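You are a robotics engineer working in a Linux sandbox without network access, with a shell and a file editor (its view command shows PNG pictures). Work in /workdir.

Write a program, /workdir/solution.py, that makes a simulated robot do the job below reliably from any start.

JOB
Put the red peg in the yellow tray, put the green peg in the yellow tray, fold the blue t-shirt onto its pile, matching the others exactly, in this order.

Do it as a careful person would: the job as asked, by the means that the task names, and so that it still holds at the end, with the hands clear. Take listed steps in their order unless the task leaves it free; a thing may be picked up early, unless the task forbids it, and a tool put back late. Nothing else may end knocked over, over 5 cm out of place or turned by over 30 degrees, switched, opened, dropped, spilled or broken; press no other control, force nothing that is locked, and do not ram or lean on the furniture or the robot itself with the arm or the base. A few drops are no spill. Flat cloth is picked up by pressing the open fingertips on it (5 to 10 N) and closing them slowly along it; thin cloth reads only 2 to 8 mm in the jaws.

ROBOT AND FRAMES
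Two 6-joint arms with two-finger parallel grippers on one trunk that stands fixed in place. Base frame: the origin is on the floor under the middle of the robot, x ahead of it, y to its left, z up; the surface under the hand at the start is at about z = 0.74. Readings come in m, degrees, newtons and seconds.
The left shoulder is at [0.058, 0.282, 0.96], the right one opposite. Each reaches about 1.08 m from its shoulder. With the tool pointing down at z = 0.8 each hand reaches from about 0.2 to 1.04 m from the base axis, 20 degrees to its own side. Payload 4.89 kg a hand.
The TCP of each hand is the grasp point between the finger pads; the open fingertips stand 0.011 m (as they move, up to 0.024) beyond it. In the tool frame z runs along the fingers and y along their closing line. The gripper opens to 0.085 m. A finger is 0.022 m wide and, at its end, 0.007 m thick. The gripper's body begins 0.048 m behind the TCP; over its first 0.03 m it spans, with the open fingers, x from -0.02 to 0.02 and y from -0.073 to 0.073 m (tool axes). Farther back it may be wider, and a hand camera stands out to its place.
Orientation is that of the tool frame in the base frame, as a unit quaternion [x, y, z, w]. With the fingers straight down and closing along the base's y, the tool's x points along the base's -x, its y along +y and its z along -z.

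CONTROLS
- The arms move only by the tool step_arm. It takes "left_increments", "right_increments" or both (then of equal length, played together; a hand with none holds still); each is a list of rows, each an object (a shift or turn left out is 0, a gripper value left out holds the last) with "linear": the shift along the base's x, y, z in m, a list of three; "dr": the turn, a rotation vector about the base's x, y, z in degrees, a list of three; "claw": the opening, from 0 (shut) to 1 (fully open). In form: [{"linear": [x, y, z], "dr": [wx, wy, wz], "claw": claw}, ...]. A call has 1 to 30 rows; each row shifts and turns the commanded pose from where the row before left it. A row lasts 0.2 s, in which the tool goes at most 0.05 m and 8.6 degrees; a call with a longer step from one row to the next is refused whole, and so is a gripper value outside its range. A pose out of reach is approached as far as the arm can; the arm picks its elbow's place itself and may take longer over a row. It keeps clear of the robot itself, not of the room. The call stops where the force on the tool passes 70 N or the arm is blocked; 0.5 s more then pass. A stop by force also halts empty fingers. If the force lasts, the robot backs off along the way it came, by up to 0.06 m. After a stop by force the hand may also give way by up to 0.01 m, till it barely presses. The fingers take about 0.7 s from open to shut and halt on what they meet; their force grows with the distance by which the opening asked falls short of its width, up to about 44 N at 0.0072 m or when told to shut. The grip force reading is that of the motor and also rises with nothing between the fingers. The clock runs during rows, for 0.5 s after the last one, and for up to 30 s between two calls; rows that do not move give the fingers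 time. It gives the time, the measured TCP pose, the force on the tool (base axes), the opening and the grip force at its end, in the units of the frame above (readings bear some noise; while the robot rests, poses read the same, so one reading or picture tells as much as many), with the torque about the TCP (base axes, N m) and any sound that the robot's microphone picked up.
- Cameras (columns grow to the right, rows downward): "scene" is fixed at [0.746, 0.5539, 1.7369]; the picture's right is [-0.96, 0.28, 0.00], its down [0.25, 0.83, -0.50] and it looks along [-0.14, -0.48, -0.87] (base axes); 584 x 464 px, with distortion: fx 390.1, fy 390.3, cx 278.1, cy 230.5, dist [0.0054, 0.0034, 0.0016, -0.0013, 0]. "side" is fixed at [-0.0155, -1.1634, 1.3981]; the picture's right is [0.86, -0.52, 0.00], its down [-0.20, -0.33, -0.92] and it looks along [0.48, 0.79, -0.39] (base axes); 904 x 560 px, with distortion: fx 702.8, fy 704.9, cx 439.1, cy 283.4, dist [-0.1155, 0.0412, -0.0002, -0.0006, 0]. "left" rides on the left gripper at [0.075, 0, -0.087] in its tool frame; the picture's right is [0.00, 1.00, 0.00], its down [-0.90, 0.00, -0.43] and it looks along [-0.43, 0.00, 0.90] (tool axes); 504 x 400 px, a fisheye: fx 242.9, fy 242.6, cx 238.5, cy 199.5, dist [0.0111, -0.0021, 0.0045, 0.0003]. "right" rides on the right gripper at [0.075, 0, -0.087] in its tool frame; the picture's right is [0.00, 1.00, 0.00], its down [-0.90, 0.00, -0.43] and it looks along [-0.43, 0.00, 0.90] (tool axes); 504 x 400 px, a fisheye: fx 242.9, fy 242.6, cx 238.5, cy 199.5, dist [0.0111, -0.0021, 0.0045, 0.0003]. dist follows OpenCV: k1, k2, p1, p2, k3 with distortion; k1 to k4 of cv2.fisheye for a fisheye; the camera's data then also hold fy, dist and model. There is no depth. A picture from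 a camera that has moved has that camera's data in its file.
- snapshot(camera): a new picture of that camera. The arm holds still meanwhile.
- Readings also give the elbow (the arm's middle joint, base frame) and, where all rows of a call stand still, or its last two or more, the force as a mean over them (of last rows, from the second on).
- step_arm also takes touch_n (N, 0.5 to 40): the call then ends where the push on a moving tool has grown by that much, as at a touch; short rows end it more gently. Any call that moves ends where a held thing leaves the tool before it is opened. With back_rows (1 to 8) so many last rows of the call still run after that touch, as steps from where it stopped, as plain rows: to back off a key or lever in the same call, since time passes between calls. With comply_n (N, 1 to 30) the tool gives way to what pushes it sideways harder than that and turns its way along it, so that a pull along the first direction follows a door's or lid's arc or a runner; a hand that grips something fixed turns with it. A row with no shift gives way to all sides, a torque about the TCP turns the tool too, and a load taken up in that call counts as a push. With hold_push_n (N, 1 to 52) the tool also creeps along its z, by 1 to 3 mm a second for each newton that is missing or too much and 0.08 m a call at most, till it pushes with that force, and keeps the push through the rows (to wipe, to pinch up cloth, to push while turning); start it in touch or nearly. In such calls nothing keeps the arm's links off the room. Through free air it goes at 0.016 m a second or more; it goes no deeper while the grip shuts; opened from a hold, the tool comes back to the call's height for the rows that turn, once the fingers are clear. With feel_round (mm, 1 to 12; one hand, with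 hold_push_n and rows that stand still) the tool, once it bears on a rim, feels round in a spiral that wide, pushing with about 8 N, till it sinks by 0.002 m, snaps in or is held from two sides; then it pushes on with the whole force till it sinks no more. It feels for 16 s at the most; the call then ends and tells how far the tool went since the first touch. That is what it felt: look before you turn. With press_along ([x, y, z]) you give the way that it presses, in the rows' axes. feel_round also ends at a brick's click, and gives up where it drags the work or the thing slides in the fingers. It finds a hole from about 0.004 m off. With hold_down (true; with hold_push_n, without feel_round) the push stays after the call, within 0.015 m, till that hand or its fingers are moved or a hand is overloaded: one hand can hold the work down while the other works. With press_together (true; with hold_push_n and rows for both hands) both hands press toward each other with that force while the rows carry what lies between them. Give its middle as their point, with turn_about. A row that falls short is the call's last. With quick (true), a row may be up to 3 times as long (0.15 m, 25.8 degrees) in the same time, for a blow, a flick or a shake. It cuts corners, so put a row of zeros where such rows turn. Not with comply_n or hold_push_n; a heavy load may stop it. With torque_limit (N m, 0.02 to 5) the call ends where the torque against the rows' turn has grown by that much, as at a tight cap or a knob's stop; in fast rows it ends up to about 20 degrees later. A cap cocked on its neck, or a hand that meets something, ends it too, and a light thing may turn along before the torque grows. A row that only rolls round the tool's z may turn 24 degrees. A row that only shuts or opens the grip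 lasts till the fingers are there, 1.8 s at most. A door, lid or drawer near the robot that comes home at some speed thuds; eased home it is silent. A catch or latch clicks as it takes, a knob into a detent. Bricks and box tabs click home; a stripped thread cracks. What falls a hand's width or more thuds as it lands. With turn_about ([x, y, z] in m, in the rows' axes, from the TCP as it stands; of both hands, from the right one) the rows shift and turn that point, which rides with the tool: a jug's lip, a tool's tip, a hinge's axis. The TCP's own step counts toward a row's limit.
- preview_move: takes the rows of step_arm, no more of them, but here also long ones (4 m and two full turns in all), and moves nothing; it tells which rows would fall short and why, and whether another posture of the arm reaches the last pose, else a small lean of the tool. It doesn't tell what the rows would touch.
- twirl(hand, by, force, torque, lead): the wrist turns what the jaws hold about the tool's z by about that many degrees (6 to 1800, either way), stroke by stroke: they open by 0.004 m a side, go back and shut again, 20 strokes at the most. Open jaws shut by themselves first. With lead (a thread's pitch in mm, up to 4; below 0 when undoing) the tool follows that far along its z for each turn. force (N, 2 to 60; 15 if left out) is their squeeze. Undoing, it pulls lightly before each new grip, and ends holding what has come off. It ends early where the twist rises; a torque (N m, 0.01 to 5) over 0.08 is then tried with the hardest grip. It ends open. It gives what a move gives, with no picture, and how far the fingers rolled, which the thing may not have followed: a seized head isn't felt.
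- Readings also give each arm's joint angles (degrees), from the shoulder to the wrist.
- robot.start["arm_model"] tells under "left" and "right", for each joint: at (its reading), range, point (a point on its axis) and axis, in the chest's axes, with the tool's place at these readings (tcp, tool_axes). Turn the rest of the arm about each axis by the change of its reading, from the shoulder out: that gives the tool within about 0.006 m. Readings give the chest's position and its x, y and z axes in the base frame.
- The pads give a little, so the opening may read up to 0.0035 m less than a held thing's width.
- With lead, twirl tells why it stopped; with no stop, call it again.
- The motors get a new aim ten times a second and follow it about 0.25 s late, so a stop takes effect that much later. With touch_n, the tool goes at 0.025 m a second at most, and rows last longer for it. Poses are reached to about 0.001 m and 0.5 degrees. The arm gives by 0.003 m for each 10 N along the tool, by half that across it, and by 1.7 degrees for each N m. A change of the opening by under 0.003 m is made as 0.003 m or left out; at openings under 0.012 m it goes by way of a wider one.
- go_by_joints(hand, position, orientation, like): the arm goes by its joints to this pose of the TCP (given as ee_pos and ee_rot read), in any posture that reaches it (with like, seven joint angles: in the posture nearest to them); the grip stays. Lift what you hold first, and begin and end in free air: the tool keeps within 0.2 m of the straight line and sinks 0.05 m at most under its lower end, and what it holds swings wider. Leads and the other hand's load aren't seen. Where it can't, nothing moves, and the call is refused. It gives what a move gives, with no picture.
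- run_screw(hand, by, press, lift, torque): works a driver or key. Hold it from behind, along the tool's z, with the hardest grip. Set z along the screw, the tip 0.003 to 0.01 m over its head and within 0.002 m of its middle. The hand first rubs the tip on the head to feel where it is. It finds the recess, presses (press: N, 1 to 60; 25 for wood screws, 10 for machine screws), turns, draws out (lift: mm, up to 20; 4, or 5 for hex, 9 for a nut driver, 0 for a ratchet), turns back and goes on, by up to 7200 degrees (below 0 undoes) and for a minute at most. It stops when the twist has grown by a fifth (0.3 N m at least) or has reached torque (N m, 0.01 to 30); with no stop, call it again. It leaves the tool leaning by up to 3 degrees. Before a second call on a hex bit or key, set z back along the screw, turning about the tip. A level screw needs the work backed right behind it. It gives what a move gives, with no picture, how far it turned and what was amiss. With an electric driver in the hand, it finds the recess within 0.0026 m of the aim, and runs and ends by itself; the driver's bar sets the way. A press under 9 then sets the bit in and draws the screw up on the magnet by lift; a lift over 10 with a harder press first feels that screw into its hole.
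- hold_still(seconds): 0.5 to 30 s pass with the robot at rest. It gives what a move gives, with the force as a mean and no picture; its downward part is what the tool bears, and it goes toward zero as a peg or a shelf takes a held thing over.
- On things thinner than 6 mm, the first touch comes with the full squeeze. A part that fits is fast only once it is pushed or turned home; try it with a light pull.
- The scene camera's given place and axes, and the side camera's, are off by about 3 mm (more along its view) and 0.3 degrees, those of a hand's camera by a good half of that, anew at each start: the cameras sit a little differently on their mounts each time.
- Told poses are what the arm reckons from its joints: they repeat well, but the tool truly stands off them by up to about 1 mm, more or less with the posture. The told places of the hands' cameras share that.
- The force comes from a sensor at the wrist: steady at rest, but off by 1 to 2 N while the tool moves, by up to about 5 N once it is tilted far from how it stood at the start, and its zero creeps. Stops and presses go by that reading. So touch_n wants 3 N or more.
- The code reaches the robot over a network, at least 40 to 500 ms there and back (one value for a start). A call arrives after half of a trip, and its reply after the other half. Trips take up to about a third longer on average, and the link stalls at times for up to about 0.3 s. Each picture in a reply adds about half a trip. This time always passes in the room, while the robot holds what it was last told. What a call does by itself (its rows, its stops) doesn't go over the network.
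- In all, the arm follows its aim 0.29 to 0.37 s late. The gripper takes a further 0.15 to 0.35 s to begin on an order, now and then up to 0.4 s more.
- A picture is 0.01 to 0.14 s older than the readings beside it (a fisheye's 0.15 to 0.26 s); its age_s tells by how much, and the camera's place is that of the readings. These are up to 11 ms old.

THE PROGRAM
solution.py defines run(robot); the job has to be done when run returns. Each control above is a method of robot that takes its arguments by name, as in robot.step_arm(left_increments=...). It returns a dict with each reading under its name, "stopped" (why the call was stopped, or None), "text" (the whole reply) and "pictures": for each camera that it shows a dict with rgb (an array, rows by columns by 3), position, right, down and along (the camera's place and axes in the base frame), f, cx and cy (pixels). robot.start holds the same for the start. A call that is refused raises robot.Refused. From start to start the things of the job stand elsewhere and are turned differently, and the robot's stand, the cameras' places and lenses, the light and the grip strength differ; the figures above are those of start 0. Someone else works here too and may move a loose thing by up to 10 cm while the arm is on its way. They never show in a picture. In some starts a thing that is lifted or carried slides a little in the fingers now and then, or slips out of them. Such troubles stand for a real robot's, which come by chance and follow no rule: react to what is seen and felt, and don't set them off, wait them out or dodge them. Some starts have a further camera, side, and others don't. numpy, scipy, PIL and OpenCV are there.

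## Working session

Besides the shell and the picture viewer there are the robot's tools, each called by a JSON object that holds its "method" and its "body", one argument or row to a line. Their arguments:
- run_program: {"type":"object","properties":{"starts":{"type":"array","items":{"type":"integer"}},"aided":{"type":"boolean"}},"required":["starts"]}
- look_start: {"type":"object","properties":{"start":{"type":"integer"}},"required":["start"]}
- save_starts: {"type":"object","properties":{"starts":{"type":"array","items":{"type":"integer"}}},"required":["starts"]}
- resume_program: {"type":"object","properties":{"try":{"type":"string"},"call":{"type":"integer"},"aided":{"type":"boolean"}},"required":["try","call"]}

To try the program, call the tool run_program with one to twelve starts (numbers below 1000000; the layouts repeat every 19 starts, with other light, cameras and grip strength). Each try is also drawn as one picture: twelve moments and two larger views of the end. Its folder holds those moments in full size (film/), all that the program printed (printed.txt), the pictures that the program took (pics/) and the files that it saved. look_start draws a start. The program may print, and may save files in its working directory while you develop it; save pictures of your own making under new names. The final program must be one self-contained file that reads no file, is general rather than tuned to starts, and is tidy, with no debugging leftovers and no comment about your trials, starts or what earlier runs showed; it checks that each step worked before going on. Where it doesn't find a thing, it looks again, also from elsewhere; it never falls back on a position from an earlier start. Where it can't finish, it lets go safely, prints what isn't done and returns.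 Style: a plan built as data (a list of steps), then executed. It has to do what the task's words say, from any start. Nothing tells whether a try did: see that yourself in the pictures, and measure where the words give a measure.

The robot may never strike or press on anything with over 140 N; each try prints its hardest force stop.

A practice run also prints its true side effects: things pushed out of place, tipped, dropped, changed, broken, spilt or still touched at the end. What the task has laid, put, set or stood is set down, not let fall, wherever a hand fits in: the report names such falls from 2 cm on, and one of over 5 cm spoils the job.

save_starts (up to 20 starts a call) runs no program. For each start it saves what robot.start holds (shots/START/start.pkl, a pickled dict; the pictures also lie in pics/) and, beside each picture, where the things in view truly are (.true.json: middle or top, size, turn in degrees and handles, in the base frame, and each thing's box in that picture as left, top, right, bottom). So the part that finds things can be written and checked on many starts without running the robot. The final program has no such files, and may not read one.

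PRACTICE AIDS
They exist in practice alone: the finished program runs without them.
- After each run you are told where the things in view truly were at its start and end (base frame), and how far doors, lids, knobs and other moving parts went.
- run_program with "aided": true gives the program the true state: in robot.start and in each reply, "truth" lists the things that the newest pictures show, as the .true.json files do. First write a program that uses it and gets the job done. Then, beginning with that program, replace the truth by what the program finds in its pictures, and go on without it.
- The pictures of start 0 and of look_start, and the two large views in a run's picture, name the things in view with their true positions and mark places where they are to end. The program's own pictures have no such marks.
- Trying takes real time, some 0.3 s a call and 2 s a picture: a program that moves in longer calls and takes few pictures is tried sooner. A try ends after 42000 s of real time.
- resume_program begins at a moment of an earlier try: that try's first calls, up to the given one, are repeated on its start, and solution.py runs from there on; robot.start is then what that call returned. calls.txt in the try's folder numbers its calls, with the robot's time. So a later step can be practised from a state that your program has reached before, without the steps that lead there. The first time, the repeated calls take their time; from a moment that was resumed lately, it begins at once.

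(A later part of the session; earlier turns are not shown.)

```bash
cd /workdir; cat dev/p4_shirt.py
```

```text
# ---------------------------------------------------------------- handling cloth

FINGERTIP = 0.0225  # how far the half open fingertips stand beyond the TCP
PRESS, STIFFNESS = 6.0, 3300.0  # the force of the fingertips on the cloth, and how the arm gives
FIRM = 16.0  # the least squeeze in which cloth does not slide
PINCH = 0.045  # the opening from which a ridge of cloth is raised
NEARLY_SHUT = 0.009
INSET = 0.01 + PINCH / 2  # how far from an edge both fingertips stand on the cloth


def hold(hand, tip, yaw, lean=0.0, toward=0.0, spare=0.022):
    """The aim that puts the fingertips at tip, leaning as asked or as the reach demands."""
    rot = leaned(hand, tip, yaw, lean, toward, spare, FINGERTIP) or tool(yaw, *longest_lean(hand, tip))
    return Aim(tip - FINGERTIP * rot.apply([0, 0, 1]), rot)


def angles_of(rot):
    """The yaw, the lean and the heading of the lean of a tool orientation."""
    fingers = rot.apply([0, 0, 1])
    lean, toward = heading_of((-fingers[2], length(fingers[:2]))), heading_of(fingers)
    return -(tool(0, lean, toward).inv() * rot).as_rotvec(degrees=True)[2], lean, toward


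def fingertips(arms, hand):
    return arms.pos[hand] + FINGERTIP * arms.rot[hand].apply([0, 0, 1])


def tip_reach(gap):
    """How far the fingertips stand beyond the TCP at this opening."""
    return TIPS - 0.0575 + np.sqrt(0.0575 ** 2 - (gap / 2 - 0.006) ** 2)


def pressing(point, yaw, gap, lean, rake, height):
    """The aim with fingertips at a point, leaned along the heading yaw and raked across it."""
    tilt = lean * way(yaw) + rake * way(yaw + 90)
    rot = tool(yaw, length(tilt), heading_of(tilt))
    tip = at(point, TABLE + height + 0.0105 * np.sin(np.radians(abs(lean))))
    return Aim(tip - tip_reach(gap) * rot.apply([0, 0, 1]), rot, claw(gap))


def first_reached(hand, paths):
    for path in paths:
        if all(reaches(hand, aim.pos, aim.rot, 0.015) for aim in path):
            log("   grip", hand, path[0].pos.round(3), np.round(angles_of(path[0].rot)))  # dev
            return path
    raise Unfinished("the shirt lies out of reach")


def pinch(hand, point, yaw):
    """Aims that raise a ridge along the heading yaw, the hand as upright as its reach allows."""
    tilts = sorted(((lean, rake) for lean in range(-24, 25, 4) for rake in range(-8, 9, 4)),
                   key=lambda tilt: abs(tilt[0]) + 4 * abs(tilt[1]))
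    return first_reached(hand, ([pressing(point, yaw, gap, *tilt, 0.0) for gap in (PINCH, NEARLY_SHUT)]
                                for tilt in tilts))


def scoop(hand, edge, yaw, opening, thickness):
    """Aims that keep the inner fingertip pressed on the cloth while the outer one closes in along the table.

    The frame edge lies where the outer fingertip starts and points away from the cloth.
    """
    inward = np.sign(wrap(yaw - edge.heading))

    def aim(gap, lean):
        rake = min(np.arcsin(thickness / (gap + 0.007)), np.radians(18))
        return pressing(edge.point(gap / 2 - opening), yaw, gap, lean, inward * np.degrees(rake),
                        thickness - gap / 2 * np.sin(rake) - 0.002)

    def path(lean):
        aims = [aim(gap, lean) for gap in np.linspace(opening, 0.015, 4)]
        return aims + [aims[-1]._replace(claw=claw(NEARLY_SHUT))]

    return first_reached(hand, map(path, sorted(range(-24, 25, 4), key=abs)))


def squeezing(pos, pause):
    """Aims that halt the fingers at an opening before they shut: cloth met in full swing is held only softly."""
    eased = pos + [0, 0, 0.0012]
    return [Aim(eased, claw=claw(pause)), Aim(pos), Aim(eased), Aim(pos, claw=0.0), Aim(eased), Aim(pos)]


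def take_cloth(job, **paths):
    """Press the open fingertips on the cloth and close them along it until they hold it firmly."""
    arms = job.arms

    def over(rise):
        return {hand: path[0]._replace(pos=path[0].pos + [0, 0, rise]) for hand, path in paths.items()}

    carry(job, over(0.08), over(0.04))
    free = {hand: arms.force(hand)[2] for hand in paths}
    carry(job, over(0.014), over(0.005), over(0.0))
    for hand, path in paths.items():
        sink = np.clip((PRESS + free[hand] - arms.force(hand)[2]) / STIFFNESS, -0.002, 0.003)
        paths[hand] = [aim._replace(pos=aim.pos - [0, 0, sink]) for aim in path]
    arms.move({hand: path + squeezing(path[-1].pos, NEARLY_SHUT) for hand, path in paths.items()}, 0.007)
    for slack in (0.0015, 0.004, 0.0015, 0.004, 0.0025):
        weak = [hand for hand in paths if arms.squeeze(hand) < FIRM]
        if weak:
            arms.move({hand: squeezing(paths[hand][-1].pos, arms.width(hand) + slack) for hand in weak})
    expect(all(0.0015 < arms.width(hand) < 0.025 for hand in paths), "the fingers did not get hold of the shirt")


def pull_taut(job, most):
    """Draw the right hand away from the left until the cloth pulls. Gives the spacing of the fingertips."""
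    arms = job.arms

    def span():
        return (fingertips(arms, "right") - fingertips(arms, "left"))[:2]

    away = max(most / length(span()) - 1, 0) * span()
    arms.go("right", Aim(arms.pos["right"] + at(away, 0)), step=0.004, touch_n=3)
    log("   taut", round(length(span()), 3), "of", round(most, 3))  # dev
    return length(span()) - 0.003


def release(job, *hands, opening=0.04):
    arms = job.arms
    paths = {}
    for hand in hands:
        back = arms.pos[hand] - 0.035 * arms.rot[hand].apply([0, 0, 1])
        inward = 0.02 * way(heading_of(arm_base(hand) - back)) * (length((arm_base(hand) - back)[:2]) > 0.7)
        paths[hand] = [Aim(claw=claw(opening)), Aim(back), Aim(back + at(inward, 0.035))]
    arms.move(paths)


def carry(job, *stations, step=ROW_SHIFT):
    """Take the held cloth through stations, each of which gives an aim for the hands that hold it."""
    arms = job.arms
    arms.move({hand: [station[hand] for station in stations] for hand in stations[0]}, step)
    expect(not arms.reading["stopped"] and arms.missed < 0.04, "the arms did not get where they had to")


def swing(job, goal, yaws, count=5):
    """Stations on the way to goal, between which the line through both hands turns evenly."""
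    start = [fingertips(job.arms, hand) for hand in HANDS]
    end = [goal[hand].pos + FINGERTIP * goal[hand].rot.apply([0, 0, 1]) for hand in HANDS]
    first, last = (heading_of(right - left) for left, right in (start, end))
    stations = []
    for share in np.arange(1, count) / count:
        left, right = np.add(start, share * np.subtract(end, start))
        spacing = np.interp(share, (0, 1), [length((right - left)[:2]) for left, right in (start, end)])
        half = spacing / 2 * way(first + share * wrap(last - first))
        middle = (left + right)[:2] / 2
        stations.append({hand: hold(hand, at(middle + sign * half, tip[2]), np.interp(share, (0, 1), yaws))
                         for hand, sign, tip in zip(HANDS, (-1, 1), (left, right))})
    return stations + [goal]


def loose_shirt(job, top):
    x, y = top.xy[..., 0], top.xy[..., 1]
    on_table = (x > job.table.near - 0.06) & (x < job.table.far) & (y < job.table.left)
    parts = top.patches(top.cloth & on_table & ~job.pile.holds(top.xy, 0.015), 0.02)
    return Shape(top, parts[0]) if parts else None


def look_at_shirt(job):
    job.shirt = search(job, "the shirt", lambda top: loose_shirt(job, top), first=(0.03, 0.05))
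    return job.shirt


# ---------------------------------------------------------------- spreading the shirt

ALONG = range(60, 121, 4)  # headings of a shirt that lies along the front edge with its collar to the left


def neck_y(job):
    """Where the neckline lies while the shirt is folded along the table's front edge."""
    return float(np.clip(job.pile.origin[1] + 0.9, 0.415, 0.485))


def hang_and_lay(job, yaw, left_y, spacing, drop, end_x, end_lean=0.0, slack=0.0):
    """Hang the shirt from both hands over the back of the table and lay it down toward the robot."""
    def station(x, z, lean):
        return {hand: hold(hand, at((x, y), z), 90, lean, 0) for hand, y in zip(HANDS, (left_y, left_y - spacing))}

    start_x = min(end_x + drop + 0.04, job.table.far - 0.07, 1.02)
    low = TABLE + 0.008 + 0.022 * np.sin(np.radians(end_lean))
    carry(job, *swing(job, station(start_x, TABLE + drop + 0.01, 15), (yaw, 90)))
    if slack:
        spacing = pull_taut(job, spacing + slack)
    carry(job, *[station(start_x, TABLE + drop + 0.01, 15)] * 2, station(start_x - 0.075, TABLE + drop - 0.07, 15),
          station((start_x + end_x) / 2 - 0.03, TABLE + 0.43 * drop, end_lean),
          station(end_x + 0.03, low + 0.02, end_lean), station(end_x, low, end_lean), step=0.04)
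    release(job, *HANDS)


def lay_flat(job, yaw):
    """Hang the shirt by one side, held at the shoulder and at the hem, and lay it along the front edge."""
    hang_and_lay(job, yaw, neck_y(job) - 0.075, 0.54, 0.56, max(job.table.near, 0.37), slack=0.06)


def open_heap(job):
    """Lift the heap by its shoulders, then take one side of the shirt by both ends and lay it flat."""
    arms = job.arms
    neck, fit = job.shirt.collar(TO_CUFF, TO_CUFF)
    log("   heap", neck.origin.round(3), round(neck.heading, 1), round(fit, 2))  # dev
    expect(fit > 0.42, "cannot make out the shoulders of the shirt")
    take_cloth(job, left=pinch("left", neck.point(-0.068, 0.215), neck.heading),
               right=pinch("right", neck.point(-0.035, -0.143), neck.heading))

    lane = Frame((max(job.table.near + 0.06, 0.36), max(0.12, job.pile.origin[1] + 0.63)), 6)
    run = max(min(job.table.near + 0.53, 0.96) - lane.origin[0], 0.46)

    def shoulders(along, z):
        tips = at(lane.point(along), z - 0.03), at(lane.point(along + 0.01, PINCH - 0.35), z)
        return {hand: hold(hand, tip, lane.heading, 20, lane.heading) for hand, tip in zip(HANDS, tips)}

    raised = {hand: Aim(arms.pos[hand] + at(-0.08 * way(neck.heading), 0.2)) for hand in HANDS}
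    carry(job, raised, *[shoulders(0.0, 1.4)] * 3, shoulders(0.08, 1.395), shoulders(run, 1.0))
    release(job, "right")
    arms.go("right", Aim(at(lane.point(0.12, -0.16), 1.08), tool(), 1.0))
    top = Top([arms.picture("right")], TABLE + 0.003)
    if "DRY" in globals(): top = DRY_TOP(job, [lane.point(0.02, 0.02), lane.point(0.02, -0.45), lane.point(0.4, -0.45), lane.point(0.4, 0.02)])  # dev
    lower_part = loose_shirt(job, top)
    expect(lower_part, "cannot see the hem")
    corner = Frame(lower_part.farthest(lane.heading + 140), lane.heading)
    take_cloth(job, right=pinch("right", corner.point(0.025, -INSET), lane.heading))
    lay_flat(job, lane.heading)


def turn_over(job):
    """Pinch the far shoulder and the far corner of the hem and turn the shirt over, so that its folds fall open."""
    shirt = job.shirt
    neck, fit = shirt.collar(TO_FOLD, TO_FOLD, ALONG)
    expect(fit > 0.6, "cannot make out the collar")
    shoulder = neck.point(-0.068, max(shirt.across(neck, -0.068)[0] + INSET, -0.215))
    side = shirt.side(neck, -0.55, -0.34, -1)
    corner = side.point(shirt.ends(side, INSET)[0] + 0.025, INSET)
    log("   turn over", neck.origin.round(3), round(neck.heading, 1), round(fit, 2), shoulder.round(3), corner.round(3))  # dev
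    take_cloth(job, left=pinch("left", shoulder, neck.heading), right=pinch("right", corner, side.heading))
    lay_flat(job, neck.heading)


def spread_shirt(job):
    """Open the shirt out in the way that suits how it lies."""
    shirt = look_at_shirt(job)
    log("   spread", round(shirt.area, 3), np.ptp(shirt.outline[:, 1]).round(3))  # dev
    if np.ptp(shirt.outline[:, 1]) > 0.62:
        turn_over(job)
    else:
        open_heap(job)


# ---------------------------------------------------------------- folding

HALF_WIDTH = 0.14  # of the folded shirt
ROLL = 0.004  # how much more cloth a rounded fold takes than shows from above
RIDGE = 0.012  # how far outside the line on which it is pinched a fold has to be
NEAR_END, FAR_END = -0.177, 0.183  # from the middle of the pile to where the fold and the tips of the collar belong
UPPER_HALF = FAR_END - NEAR_END
HALF_FOLD = 0.025  # how much cloth the half fold takes up in its bend
PRINT = np.array([-0.216, 0.005])  # from the neckline


def print_on(top, mask):
    marks = [top.xy[printed].mean(axis=0) for printed in top.prints() if mask[printed].mean() > 0.9]
    if "DRY" in globals(): return DRY_PRINT()  # dev
    return marks[0] if marks else None


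def check_flat(job):
    """The shirt has to lie open and face up. Finds both ends of the far fold line."""
    shirt = look_at_shirt(job)
    neck, fit = shirt.collar(TO_FOLD, TO_SHOULDER, ALONG)
    side = shirt.side(neck, -0.6, -0.32, -1)
    flap = HALF_BODY - HALF_WIDTH - RIDGE
    hem = shirt.ends(side, flap)[0]
    job.grips = neck.point(-0.038, -HALF_WIDTH - RIDGE), side.point(hem + 0.025, flap)
    log("   flat", neck.origin.round(3), round(neck.heading, 1), round(fit, 2), "side", round(side.heading, 1), neck.local(side.point(hem)).round(3), round(shirt.area, 3), print_on(shirt.top, shirt.mask))  # dev
    expect(print_on(shirt.top, shirt.mask) is not None, "the shirt lies face down")
    expect(fit > 0.6 and length(neck.local(side.point(hem)) + (HEM, HALF_BODY)) < 0.065, "the shirt does not lie flat")


def fold_first_side(job):
    """Pinch the far fold line and turn the shirt over by it, so that this side falls on its back."""
    at_collar, at_hem = job.grips
    yaw = heading_of(at_collar - at_hem)
    take_cloth(job, left=pinch("left", at_collar, yaw), right=pinch("right", at_hem, yaw))
    hang_and_lay(job, yaw, neck_y(job) - 0.038, length(at_collar - at_hem) + 0.033,
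                 HALF_WIDTH + HALF_SPAN + 0.02 - PINCH / 2, max(job.table.near + 0.005, 0.405) + PINCH / 2, 12)


def check_first_fold(job):
    """The fold has to run straight beside the collar. Finds the second fold line, its sleeve and its corner."""
    shirt = look_at_shirt(job)
    neck, fit = shirt.collar(TO_FOLD, TO_SHOULDER, ALONG)
    first = shirt.side(neck, -0.6, -0.08, 1)
    fold = Frame(first.point(0, -2 * HALF_WIDTH), first.heading)
    local = fold.local(shirt.points)
    sleeve = local[local[:, 1] < local[:, 1].min() + 0.04 + PINCH / 2].mean(axis=0)
    side = shirt.side(fold, -0.6, -0.32, -1)
    corner = fold.local(side.point(shirt.ends(side, 0.035)[0] + 0.025, 0.002 + PINCH / 2))
    job.frame, job.grips = fold, (sleeve, corner)
    log("   one side", neck.origin.round(3), round(neck.heading, 1), round(fit, 2), "fold", round(first.heading, 1), first.local(neck.origin).round(3), "sleeve", sleeve.round(3), "corner", corner.round(3), round(shirt.area, 3))  # dev
    expect(fit > 0.65 and abs(first.local(neck.origin)[1] + HALF_WIDTH) < 0.018, "the first fold is out of place")
    expect(length(sleeve - (-0.163, -0.179)) < 0.05 and length(corner - (-0.63, -0.072)) < 0.05,
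           "the second side does not lie open")


def fold_second_side(job):
    """Take the far sleeve and the far corner of the hem and lay them over the back."""
    fold, grips = job.frame, dict(zip(HANDS, job.grips))
    take_cloth(job, **{hand: pinch(hand, fold.point(*grip), fold.heading) for hand, grip in grips.items()})

    def station(share, height):
        aims = {}
        for hand, (along, left) in grips.items():
            flap = -left - PINCH / 2
            tip = at(fold.point(along, left + share * (flap - 2 * ROLL - left)), TABLE + 0.02 + height * flap)
            aims[hand] = hold(hand, tip, fold.heading, share * 15, fold.heading - 90)
        return aims

    carry(job, station(0.2, 0.38), station(0.42, 0.8), station(0.6, 0.8), station(0.86, 0.27), station(1.0, 0.0),
          step=0.04)
    release(job, *HANDS)


def check_second_fold(job):
    """The shirt has to be an even strip with the collar in its middle. Finds its middle line."""
    shirt = look_at_shirt(job)
    neck, fit = shirt.collar(TO_FOLD, TO_FOLD, ALONG)
    job.frame = strip = shirt.middle_line(neck, -0.6, -0.08)
    edges = np.abs([shirt.across(strip, along) for along in np.linspace(-0.6, -0.05, 12)])
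    log("   strip", neck.origin.round(3), round(neck.heading, 1), round(fit, 2), round(strip.heading, 1), strip.local(neck.origin).round(3), "edges", edges.T.round(3).tolist())  # dev
    expect(fit > 0.65 and abs(strip.local(neck.origin)[1]) < 0.023 and np.abs(edges - 0.135).max() < 0.022,
           "the second fold is out of place")


def fold_in_half(job):
    """Scoop up both shoulder corners and roll them over onto the hem, so low that the sleeves cannot swing out."""
    shirt, strip = job.shirt, job.frame
    slant, opening = 30, 0.05
    hem = np.mean([shirt.ends(strip, left)[0] for left in (-0.11, 0.0, 0.11)])
    crease = NECK_TIP[0] - UPPER_HALF - HALF_FOLD / 2
    signs = dict(zip(HANDS, (-1, 1)))
    paths, starts = {}, []
    for (hand, sign), side in zip(signs.items(), shirt.across(strip, -0.045)):
        corner = Frame(strip.point(shirt.ends(strip, sign * 0.12)[1] - 0.006, side - sign * 0.002),
                       strip.heading + sign * slant)
        paths[hand] = scoop(hand, Frame(corner.point(0.008), corner.heading), corner.heading - 90, opening, 0.004)
        starts.append(strip.local(corner.point(0.01 - opening)))
    log("      starts", np.round(starts, 3).tolist(), "hem", round(hem, 3), "crease", round(crease, 3))  # dev
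    job.hem = Frame(strip.point(hem), strip.heading)
    job.hem_corners = [strip.point(hem, side) for side in shirt.across(strip, hem + 0.03)]
    take_cloth(job, **paths)
    middle, spread = np.mean(starts, axis=0), starts[1] - starts[0]
    flap = middle[0] - crease

    def station(past, height, turn, ahead=0.0, wider=0.0):
        """The hands this far past the crease, their wrists following the cloth that has turned by so much."""
        aims = {}
        for hand, sign in signs.items():
            tip = strip.point(crease - past + sign * spread[0] / 2 * way(turn)[0],
                              middle[1] + sign * (spread[1] + wider) / 2)
            yaw = strip.heading - 90 + sign * heading_of(way(slant) * (1, way(turn)[0]))
            lean = np.degrees(np.arcsin(way(slant)[1] * way(turn)[1]))
            roll = Rotation.from_euler("x", -ahead * (hand == "right"), degrees=True)
            rot = tool(yaw, lean, yaw + 90 - sign * 90) * roll
            aims[hand] = hold(hand, at(tip, TABLE + 0.02 + height), *angles_of(rot))
        return aims

    end = flap + 0.005
    carry(job, station(0.03 - flap, 0.045, 35, 35), station(0.125 - flap, 0.11, 80, 55),
          station(-0.05, 0.13, 100, 40, 0.004), station(0.06, 0.13, 120, 20, 0.008),
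          station(end - 0.12, 0.12, 135, 5, 0.012), station(end - 0.012, 0.05, 165, 0, 0.02),
          station(end, 0.0, 180, 0, 0.02), step=0.09)
    release(job, *HANDS)


def see_bundle(job):
    """The folded shirt and a frame in the middle of its fold that points to its collar."""
    look_at_shirt(job)
    shirt = loose_shirt(job, Top(job.pictures, TABLE + 0.014))
    if "DRY" in globals(): shirt = job.shirt  # dev
    middle = shirt.middle_line(job.hem, 0.04, 0.24)
    fold = np.mean([shirt.ends(middle, left)[1] for left in (-0.09, 0, 0.09)])
    return shirt, Frame(middle.point(fold), middle.heading - 180)


def check_half_fold(job):
    """The folded shirt has to be square and of the pile's size, with its print in the middle."""
    shirt, bundle = see_bundle(job)
    note(lambda: ("   bundle", bundle.origin.round(3), round(bundle.heading, 1), "hem", bundle.local(job.hem.origin).round(3), "lengths", [round(float(shirt.ends(bundle, s)[1]), 3) for s in (0.12, 0.071, 0, -0.071, -0.12)], "widths", [np.round(shirt.across(bundle, u), 3).tolist() for u in (0.03, 0.1, 0.15, 0.2, 0.25)]))  # dev
    mark = print_on(Top(job.pictures, TABLE + 0.025), shirt.top.grown(shirt.mask, 0.02))
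    expect(mark is not None, "the front of the shirt does not show")
    neck = bundle.local(mark) - PRINT
    log("   neck by print", neck.round(3))  # dev
    job.frame, job.halves = bundle, (bundle.local(job.hem.origin)[0], neck[0] + 0.012)
    job.hem_sides = [bundle.local(corner)[1] for corner in job.hem_corners]
    widest = np.abs([shirt.across(bundle, along) for along in np.linspace(0.03, 0.26, 12)]).max()
    expect(widest < 0.19 and abs(neck[1]) < 0.045 and abs(job.halves[1] - UPPER_HALF) < 0.05,
           "the half fold is not square")


# ---------------------------------------------------------------- onto the pile

def slide_bundle(job):
    """Press on both ends of the fold and slide the folded shirt to where the left hand reaches its open end."""
    bundle = job.frame
    for by in np.arange(0, 0.2, 0.02):
        if reaches("left", at(job.hem.point(0.02 + by, -HALF_WIDTH), TABLE + 0.03), tool(0, 8, bundle.heading)):
            break
    log("   slide", by)  # dev
    if not by:
        return

    def station(back, height):
        return {hand: hold(hand, at(bundle.point(0.05 - back, sign * 0.115), TABLE + height), bundle.heading + 90,
                           8, bundle.heading - sign * 90)._replace(claw=claw(0.04))
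                for hand, sign in zip(HANDS, (1, -1))}

    carry(job, station(0, 0.1), station(0, 0.05))
    carry(job, station(0, 0.0215), station(0, 0.0125), station(0, 0.0085))
    carry(job, station(by + 0.02, 0.0085), station(by + 0.02, 0.07), step=0.025)
    shift = (by + 0.015) * way(job.hem.heading)
    job.hem = Frame(job.hem.origin + shift, job.hem.heading)
    job.hem_corners = job.hem_corners + shift


def push_pile(job, by):
    """Slide the pile this far to the left with the open fingertips of the right hand."""
    pile, sign = job.pile, np.sign(by)
    rot = tool(pile.heading - sign * 90, 35, pile.heading + sign * 90)
    side = pile.point(0, -sign * (pile.size[1] / 2 + 0.009))

    def aim(ahead, height, opening=None):
        return Aim(at(side + [0, ahead], TABLE + 0.0105 + height) - 0.011 * rot.apply([0, 0, 1]), rot, opening)

    job.arms.go("right", aim(-sign * 0.04, 0.16, 1.0), aim(-sign * 0.03, 0.02))
    job.arms.go("right", aim(-sign * 0.025, 0), aim(by, 0), aim(by - sign * 0.03, 0.003), step=0.02)
    job.arms.go("right", aim(by - sign * 0.06, 0.14))
    job.pile = Box(pile.origin + [0, by], pile.heading, pile.size)


def bring_pile_near(job):
    """Slide the pile to the left if the left hand does not reach where it has to lay the shirt."""
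    for by in np.arange(0, 0.3, 0.02):
        shoulder = at(job.pile.point(0.105, 0.095) + [0, by], PILE_TOP + 0.02)
        rot = leaned("left", shoulder, 0, spare=0.01, beyond=FINGERTIP)
        if rot and angles_of(rot)[1] < 55:
            break
    log("   push", by)  # dev
    if by:
        push_pile(job, by + 0.015)


def rise_over_pile(job):
    """Take the left hand out of the way and hold the right one over the pile."""
    job.arms.move({"left": [Aim(at((0.55, 0.2), 1.15), tool(), 1.0)],
                   "right": [hover("right", job.pile.point(0.05), 1.14, job.pile.heading, 1.0)]})


def put_pile_back(job):
    by = (job.pile_home - job.pile.origin)[1]
    if abs(by) > 0.012:
        rise_over_pile(job)
        push_pile(job, by)


def see_pile(job):
    """Find the pile again by its outline or, where the shirt touches it, by its print."""
    pile = job.pile
    top = Top.around(job.pictures, PILE_TOP - 0.012, pile.origin, 0.26, 0.002)
    found = find_pile(top)
    if not found or found.size[1] > pile.size[1] + 0.02:
        top = Top.around(job.pictures, PILE_TOP - 0.003, pile.origin, 0.26, 0.002)
        mark = print_on(top, pile.holds(top.xy, 0.06))
        expect(mark is not None, "cannot see the pile")
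        found = Box(mark - (PRINT + (0.158, -0.004)) @ pile.axes, pile.heading, pile.size)
        log("   by print", found)  # dev
        if length(found.origin - pile.origin) < 0.012:
            found = pile
    log("   pile", job.pile, "->", found)  # dev
    job.pile = found
    return found


def lay_on_pile(job):
    """Scoop up all layers at both shoulders, lift the folded shirt and lay it on the pile, fold first."""
    shirt, bundle = see_bundle(job)
    pile = see_pile(job)
    lower, upper = job.halves
    drop = min(lower - 0.018, 0.268)
    signs = dict(zip(HANDS, (1, -1)))
    paths, grips = {}, []
    for (hand, sign), side, hem_side in zip(signs.items(), shirt.across(bundle, drop)[::-1], job.hem_sides):
        opening = np.clip(0.048 + sign * (side - hem_side), 0.055, 0.075)
        edge = Frame(bundle.point(drop, side + sign * 0.005), bundle.heading + sign * 90)
        paths[hand] = scoop(hand, edge, bundle.heading, opening, 0.008)
        grips.append(side - sign * (opening - 0.013))
        log("     ", hand, "overhang", round(sign * (side - hem_side), 3), "opening", round(opening, 3))  # dev
    take_cloth(job, **paths)
    middle, spacing = np.mean(grips), grips[0] - grips[1]

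    def station(frame, floor, along, height, forward=0.0, inward=15.0):
        aims = {}
        for hand, sign in signs.items():
            tilt = np.array([forward, -sign * inward]) @ frame.axes
            tip = at(frame.point(along, middle + sign * spacing / 2), floor + height)
            aims[hand] = hold(hand, tip, frame.heading, length(tilt), heading_of(tilt), 0.01)
        return aims

    carry(job, station(bundle, TABLE, drop - 0.015, 0.06), station(bundle, TABLE, drop - 0.09, 0.19),
          station(bundle, TABLE, 0.09, drop + 0.11, 0, 5))
    spacing += 0.01
    near = (NEAR_END + FAR_END - np.clip(upper, 0.34, 0.385)) / 2
    end = near + drop
    carry(job, *swing(job, station(pile, PILE_TOP, near - 0.01, drop + 0.05, 0, 5), (bundle.heading, pile.heading)))
    carry(job, station(pile, PILE_TOP, near + 0.005, drop - 0.015, 0, 5), station(pile, PILE_TOP, end - 0.12, 0.145, 21),
          station(pile, PILE_TOP, end - 0.025, 0.06, 35), station(pile, PILE_TOP, end, 0.024, 35, 20), step=0.035)
    release(job, *HANDS, opening=0.05)


def check_result(job):
    """The shirt has to lie square on its pile, the pile in its place and both pegs in the tray."""
    pile = job.pile
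    rise_over_pile(job)
    picture = job.arms.picture("right")
    if "DRY" in globals(): return  # dev
    top = Top.around([picture], PILE_TOP + 0.012, pile.origin, 0.36, 0.0015)
    parts, mark = top.patches(top.cloth, 0.02), print_on(top, top.cloth)
    expect(parts and mark is not None, "the shirt does not lie face up on its pile")
    stack = Box.around(top.xy[parts[0]], pile.heading)
    note(lambda: ("   on pile", pile, *(f(pile.local(top.xy[parts[0]]), axis=0).round(3) for f in (np.min, np.max)), "neck", (pile.local(mark) - PRINT).round(3), stack, "fill", round(parts[0].sum() * top.cell ** 2 / stack.size.prod(), 3)))  # dev
    expect((stack.size < pile.size + 0.04).all() and length(stack.local(mark) - PRINT - (0.165, 0)) < 0.025,
           "the shirt does not match its pile")
    expect(length(stack.origin - job.pile_home) < 0.04, "the pile is not back in its place")
    top = Top.around([picture], TABLE + TRAY_FLOOR + PEG_MIDDLE, job.tray.origin, 0.15)
    for colour in ("red", "green"):
        peg = find_peg(top, colour, job.table)
        expect(peg and job.tray.holds(peg.origin), f"the {colour} peg is not in the tray")
```

```bash
cd /workdir; cat dev/p2_see.py dev/p2b_shape.py dev/p0_dev.py
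```

```text
# ---------------------------------------------------------------- seeing

def fisheye_pixels(picture, points):
    """Where points show in a hand camera, and which of them the open gripper leaves in view."""
    offset = points - np.asarray(picture["position"], np.float32)
    right, down, along = (offset @ np.asarray(picture[axis], np.float32) for axis in ("right", "down", "along"))
    off_axis = np.hypot(right, down)
    angle = np.arctan2(off_axis, along)
    scale = angle * (1 + angle ** 2 * np.polyval(picture["dist"][::-1], angle ** 2)) / np.maximum(off_axis, 1e-6)
    right, down = right * scale, down * scale
    column, row = right * picture["f"] + picture["cx"], down * picture["fy"] + picture["cy"]
    clear = (down < 0.12) | ((np.abs(right) < 0.3) & (down < 0.5))
    inside = (angle < 1.0) & (row > 1) & (column > 1) & (column < picture["rgb"].shape[1] - 2)
    return column.astype(np.float32), row.astype(np.float32), clear & inside


class Top:
    """Hand camera pictures drawn onto the level plane z, each spot from the nearest camera."""

    def __init__(self, pictures, z, low=(0.15, -1.0), high=(1.3, 1.0), cell=0.0025):
        self.low, self.cell = np.array(low, float), cell
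        x, y = np.meshgrid(*(np.arange(a, b, cell, dtype=np.float32) for a, b in zip(low, high)), indexing="ij")
        self.xy = np.dstack([x, y])
        spots = np.dstack([x, y, np.full_like(x, z)])
        rgb = np.zeros(spots.shape, np.uint8)
        nearest = np.full(x.shape, np.inf)
        for picture in pictures:
            column, row, clear = fisheye_pixels(picture, spots)
            distance = np.hypot(x - picture["position"][0], y - picture["position"][1])
            better = clear & (distance < nearest)
            rgb[better] = cv2.remap(np.ascontiguousarray(picture["rgb"]), column, row, cv2.INTER_LINEAR)[better]
            nearest[better] = distance[better]
        self.rgb, self.seen = rgb, np.isfinite(nearest)
        red, green, blue = cv2.split(cv2.GaussianBlur(rgb.astype(np.float32), (0, 0), 0.7) + 4)
        lit = self.seen & (red + green + blue > 60)
        self.colour = {
            "blue": lit & (blue > 1.6 * red) & (blue > 1.2 * green),
            "red": lit & (green < 0.6 * red) & (blue < 0.7 * red),
            "green": lit & (green > 1.15 * red) & (green > 1.25 * blue),
            "yellow": lit & (blue < 0.33 * green) & (green > 0.65 * red) & (green < 1.1 * red),
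            "wood": lit & (red > 1.3 * blue) & (green > 0.65 * red) & (green < 1.02 * red),
        }
        self.cloth = filled(self.colour["blue"])

    @classmethod
    def around(cls, pictures, z, point, radius, cell=0.001):
        return cls(pictures, z, np.asarray(point[:2]) - radius, np.asarray(point[:2]) + radius, cell)

    def patches(self, mask, least_area):
        """The connected parts of a mask that are large enough, largest first."""
        _, labels, stats, _ = cv2.connectedComponentsWithStats(mask.astype(np.uint8))
        areas = stats[1:, cv2.CC_STAT_AREA] * self.cell ** 2
        return [labels == index + 1 for index in np.argsort(-areas) if areas[index] >= least_area]

    def grown(self, mask, margin):
        return self.distance_to(mask) <= margin

    def distance_to(self, mask):
        return cv2.distanceTransform((~mask).astype(np.uint8), cv2.DIST_L2, 5) * self.cell

    def outline(self, mask):
        contours, _ = cv2.findContours(mask.astype(np.uint8), cv2.RETR_EXTERNAL, cv2.CHAIN_APPROX_NONE)
        return self.low + self.cell * max(contours, key=len)[:, 0, ::-1]

    def sample(self, image, points):
        index = np.clip(np.round((np.asarray(points) - self.low) / self.cell).astype(int), 0, np.array(image.shape[:2]) - 1)
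        return image[index[..., 0], index[..., 1]]

    def prints(self):
        """The printed patches on cloth: holes in the blue that are mostly white."""
        white = self.rgb.min(axis=2) > 1.8 * np.median(self.rgb[self.colour["blue"]][:, 0]) + 20
        holes = self.grown(self.cloth & ~self.colour["blue"], 0.012) & self.cloth
        return [part for part in self.patches(holes, 0.004) if white[part].mean() > 0.08]


def filled(mask):
    contours, _ = cv2.findContours(mask.astype(np.uint8), cv2.RETR_EXTERNAL, cv2.CHAIN_APPROX_SIMPLE)
    return cv2.drawContours(np.zeros(mask.shape, np.uint8), contours, -1, 1, cv2.FILLED) > 0


class Box(Frame):
    """A rectangle: a frame at its middle and its size along the frame's axes."""

    def __init__(self, origin, heading, size):
        super().__init__(origin, heading)
        self.size = np.array(size, float)

    @classmethod
    def around(cls, points, heading):
        frame = Frame(points[0], heading)
        local = frame.local(points)
        low, high = local.min(axis=0), local.max(axis=0)
        return cls(frame.point(*(low + high) / 2), heading, high - low)

    @classmethod
    def tightest(cls, points):
        """The smallest rectangle around the points, its first axis along its longer side."""
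        _, (first, second), angle = cv2.minAreaRect(np.float32(points) * 1000)
        return cls.around(points, wrap(angle if first >= second else angle + 90, 180))

    def holds(self, points, margin=0.0):
        return (np.abs(self.local(points)) <= self.size / 2 + margin).all(axis=-1)

    def __repr__(self): return f"Box({self.origin.round(4).tolist()}, {self.heading:.1f}, {self.size.round(4).tolist()})"  # dev


Table = namedtuple("Table", "near far left right")


def find_table(top):
    parts = top.patches(top.colour["wood"] | top.colour["yellow"] | top.cloth, 0.3)
    if not parts:
        return None
    x, y = top.xy[parts[0]].T
    return Table(*np.percentile(x, [0.2, 99.9]), *np.percentile(y, [99.9, 0.1]))


def find_tray(top):
    for part in top.patches(top.colour["yellow"] & ~top.cloth, 0.004):
        if top.seen[top.grown(part, 0.004)].all():
            return Box.tightest(top.xy[part])
    return None


def find_peg(top, colour, table):
    mask = top.colour[colour] & (top.xy[..., 1] < table.left) & (top.xy[..., 1] > table.right)
    for printed in top.prints() if top.cloth.any() else ():
        mask &= ~printed
    for part in top.patches(top.grown(mask, 0.003), 0.0004):
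        points = top.xy[part & mask]
        peg = Box.around(points, wrap(heading_of(np.linalg.eigh(np.cov(points.T))[1][:, 1]), 180))
        if 0.025 < peg.size[0] < 0.11 and peg.size[1] < 0.045:
            return peg
    return None


def find_pile(top):
    """The folded shirts: a printed blue rectangle. Its first axis points to the collar."""
    for part in top.patches(top.cloth, 0.05):
        pile = Box.tightest(top.xy[part])
        marks = [top.xy[printed].mean(axis=0) for printed in top.prints() if part[printed].all()]
        if marks and part.sum() * top.cell ** 2 > 0.88 * pile.size.prod():
            toward_print = pile.local(marks[0])[0] > 0
            return Box(pile.origin, wrap(pile.heading + 180 * toward_print), pile.size)
    return None


# ---------------------------------------------------------------- the shape of a t-shirt

# Half the upper outline of the spread shirt, from the middle of the neckline to the lower end of
# the cuff, as (toward the collar, sideways).
UPPER_OUTLINE = np.array([(0.0, 0.0), (0.003, 0.03), (0.011, 0.055), (0.021, 0.071), (0.003, 0.096),
                          (-0.034, 0.207), (-0.137, 0.374), (-0.268, 0.3)])
NECK_TIP = UPPER_OUTLINE[3]
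TO_FOLD, TO_SHOULDER, TO_CUFF = 0.135, 0.22, 0.57  # lengths along that outline
HEM, HALF_BODY, HALF_SPAN = 0.654, 0.235, 0.374


def upper_outline(left, right):
    """Points of the outline this far to both sides of the neckline, and points just inside them."""
    corners = np.vstack([UPPER_OUTLINE[:0:-1] * [1, -1], UPPER_OUTLINE])
    run = np.append(0, np.cumsum(np.linalg.norm(np.diff(corners, axis=0), axis=1)))
    stations = run[-1] / 2 + np.arange(-right, left, 0.007)
    points = np.column_stack([np.interp(stations, run, column) for column in corners.T])
    inward = np.gradient(points, axis=0)[:, ::-1] * [-1, 1]
    return points, points + 0.015 * inward / np.linalg.norm(inward, axis=1, keepdims=True)


class Shape:
    """The part of a top view that the loose shirt covers."""

    def __init__(self, top, mask):
        self.top, self.mask = top, mask
        self.points, self.outline = top.xy[mask], top.outline(mask)
        self.area = mask.sum() * top.cell ** 2
        self.depth = top.distance_to(~mask) - top.distance_to(mask)

    def depth_at(self, points):
        index = (np.moveaxis(points, -1, 0).T - self.top.low).T / self.top.cell
        return map_coordinates(self.depth, index, order=1, mode="nearest")

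    def collar(self, left, right, headings=range(0, 360, 4)):
        """The frame at the neckline, pointing away from the hem, and the share of the outline that fits."""
        edge, inside = upper_outline(left, right)
        weights = np.where(np.abs(edge[:, 1]) < 0.11, 2.0, 1.0)

        def misfit(origins, heading, limit):
            axes = Frame((0, 0), heading).axes
            off = np.minimum(np.abs(self.depth_at(origins[..., None, :] + edge @ axes)) / limit, 1)
            outside = self.depth_at(origins[..., None, :] + inside @ axes) < 0
            return np.maximum(off ** 2, outside) @ weights / weights.sum()

        guesses = []
        for heading in headings:
            tips = np.array([NECK_TIP, NECK_TIP * [1, -1]]) @ Frame((0, 0), heading).axes
            origins = (self.outline[::3, None] - tips).reshape(-1, 2)
            scores = misfit(origins, heading, 0.014)
            guesses.append((scores.min(), *origins[scores.argmin()], heading))
        steps = np.vstack([np.zeros(3), np.diag([0.005, 0.005, 2])])
        fits = [minimize(lambda pose: misfit(pose[:2], pose[2], 0.009), guess, method="Nelder-Mead",
                         options={"initial_simplex": guess + steps, "xatol": 0.001, "fatol": 0.001})
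                for _, *guess in sorted(guesses)[:10]]
        best = min(fits, key=lambda fit: fit.fun)
        return Frame(best.x[:2], wrap(best.x[2])), 1 - best.fun

    def side(self, frame, start, end, sign):
        """The straight edge to the left (sign 1) or right (-1) of a frame, between two places along it."""
        outline = frame.local(self.outline)
        stations = np.linspace(start, end, 15)
        offsets = [sign * np.max(sign * outline[np.abs(outline[:, 0] - along) < 0.006, 1], initial=-1.0)
                   for along in stations]
        slope, offset = theilslopes(offsets, stations, method="joint")[:2]
        return Frame(frame.point(0, offset), frame.heading + np.degrees(np.arctan(slope)))

    def middle_line(self, frame, start, end):
        sides = [self.side(frame, start, end, sign) for sign in (-1, 1)]
        return Frame(np.mean([side.origin for side in sides], axis=0), np.mean([side.heading for side in sides]))

    def ends(self, frame, left=0.0):
        """From where to where the cloth reaches along a line parallel to the frame's first axis."""
        along = np.arange(-1, 1, 0.001)
        covered = along[self.depth_at(frame.point(0, left) + along[:, None] * frame.axes[0]) > 0]
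        expect(covered.size, "the shirt does not lie as expected")
        return covered.min(), covered.max()

    def across(self, frame, along):
        """The right and the left edge of the cloth at a place along the frame's first axis."""
        return self.ends(Frame(frame.point(along), frame.heading + 90))

    def farthest(self, heading):
        return self.outline[np.argmax(self.outline @ way(heading))]


import time, sys
DEV = {'truth': [], 'n': 0}
def log(*a):
    with open('log.txt', 'a') as f: print(*a, file=f)
def log_truth(r):
    if r.get('truth'): DEV['truth'] = r['truth']
    for th in r.get('truth') or []:
        if th.get('name') == 'blue t-shirt' and DEV.get('T') != th:
            DEV['T'] = th; log('     T', th['own_corners'], th['neck'], th['lies_open'], th['top_z'], th['corners'], {k: v for k, v in th.items() if k not in ('name', 'centre', 'corners', 'top_z', 'own_corners', 'lies_open', 'neck', 'box')} or '')
def log_call(l, wall, n):
    DEV['n'] += 1; f = sys._getframe(2); names = []
    while f and f.f_code.co_name != 'run' and len(names) < 3:
        if f.f_code.co_name not in ('go', 'move'): names.append(f.f_code.co_name)
        f = f.f_back
    DEV['last'] = '<'.join(names)
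    log(f"{DEV['n']} [{DEV['last']}] t={l['t']:.1f} rows={n} wall={time.time()-wall:.0f} stop={l['stopped']}", *[f"| {h[0]} {np.round(l[h + '_ee_pos'], 3).tolist()} F {l[h + '_ft_force']} w {l[h + '_grip_width']} ff {l[h + '_finger_force']}" for h in ('left', 'right')])
    log_truth(l)
def log_snap(r, c):
    DEV['n'] += 1; log(DEV['n'], 'snap', c); log_truth(r)
def peek(job, *cams):
    for c in cams or ('scene', 'side'):
        if c in job.arms.robot.start['pictures']: job.arms.picture(c)
def note(f):
    try: log(*f())
    except Exception as e: log('   note failed', repr(e))
V = {}
def INJECT(flaw):
    if flaw in V.get('inject', []): V['inject'].remove(flaw); log('   INJECTED', flaw); return True
STARTS = {0.5833: 0, 0.5542: 1, 0.6604: 2, 0.6826: 3, 0.614: 4, 0.5296: 5, 0.5288: 6, 0.4187: 7, 0.6126: 8, 0.6709: 9, 0.5623: 10, 0.5207: 11, 0.6293: 12, 0.6236: 13, 0.6528: 14, 0.6049: 15, 0.6354: 16, 0.6657: 17, 0.5907: 18}
VARIANTS = {}
def BEGIN(job):
    import copy
    V.clear(); V.update(V0); V.update(copy.deepcopy(VARIANTS.get(STARTS.get(job.arms.robot.start['left_ee_pos'][0]), {}))); log('V', V)
    if 'DRY' in globals(): DRY_SURVEY(job); return 3
    return 0
V0 = dict(V)
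```

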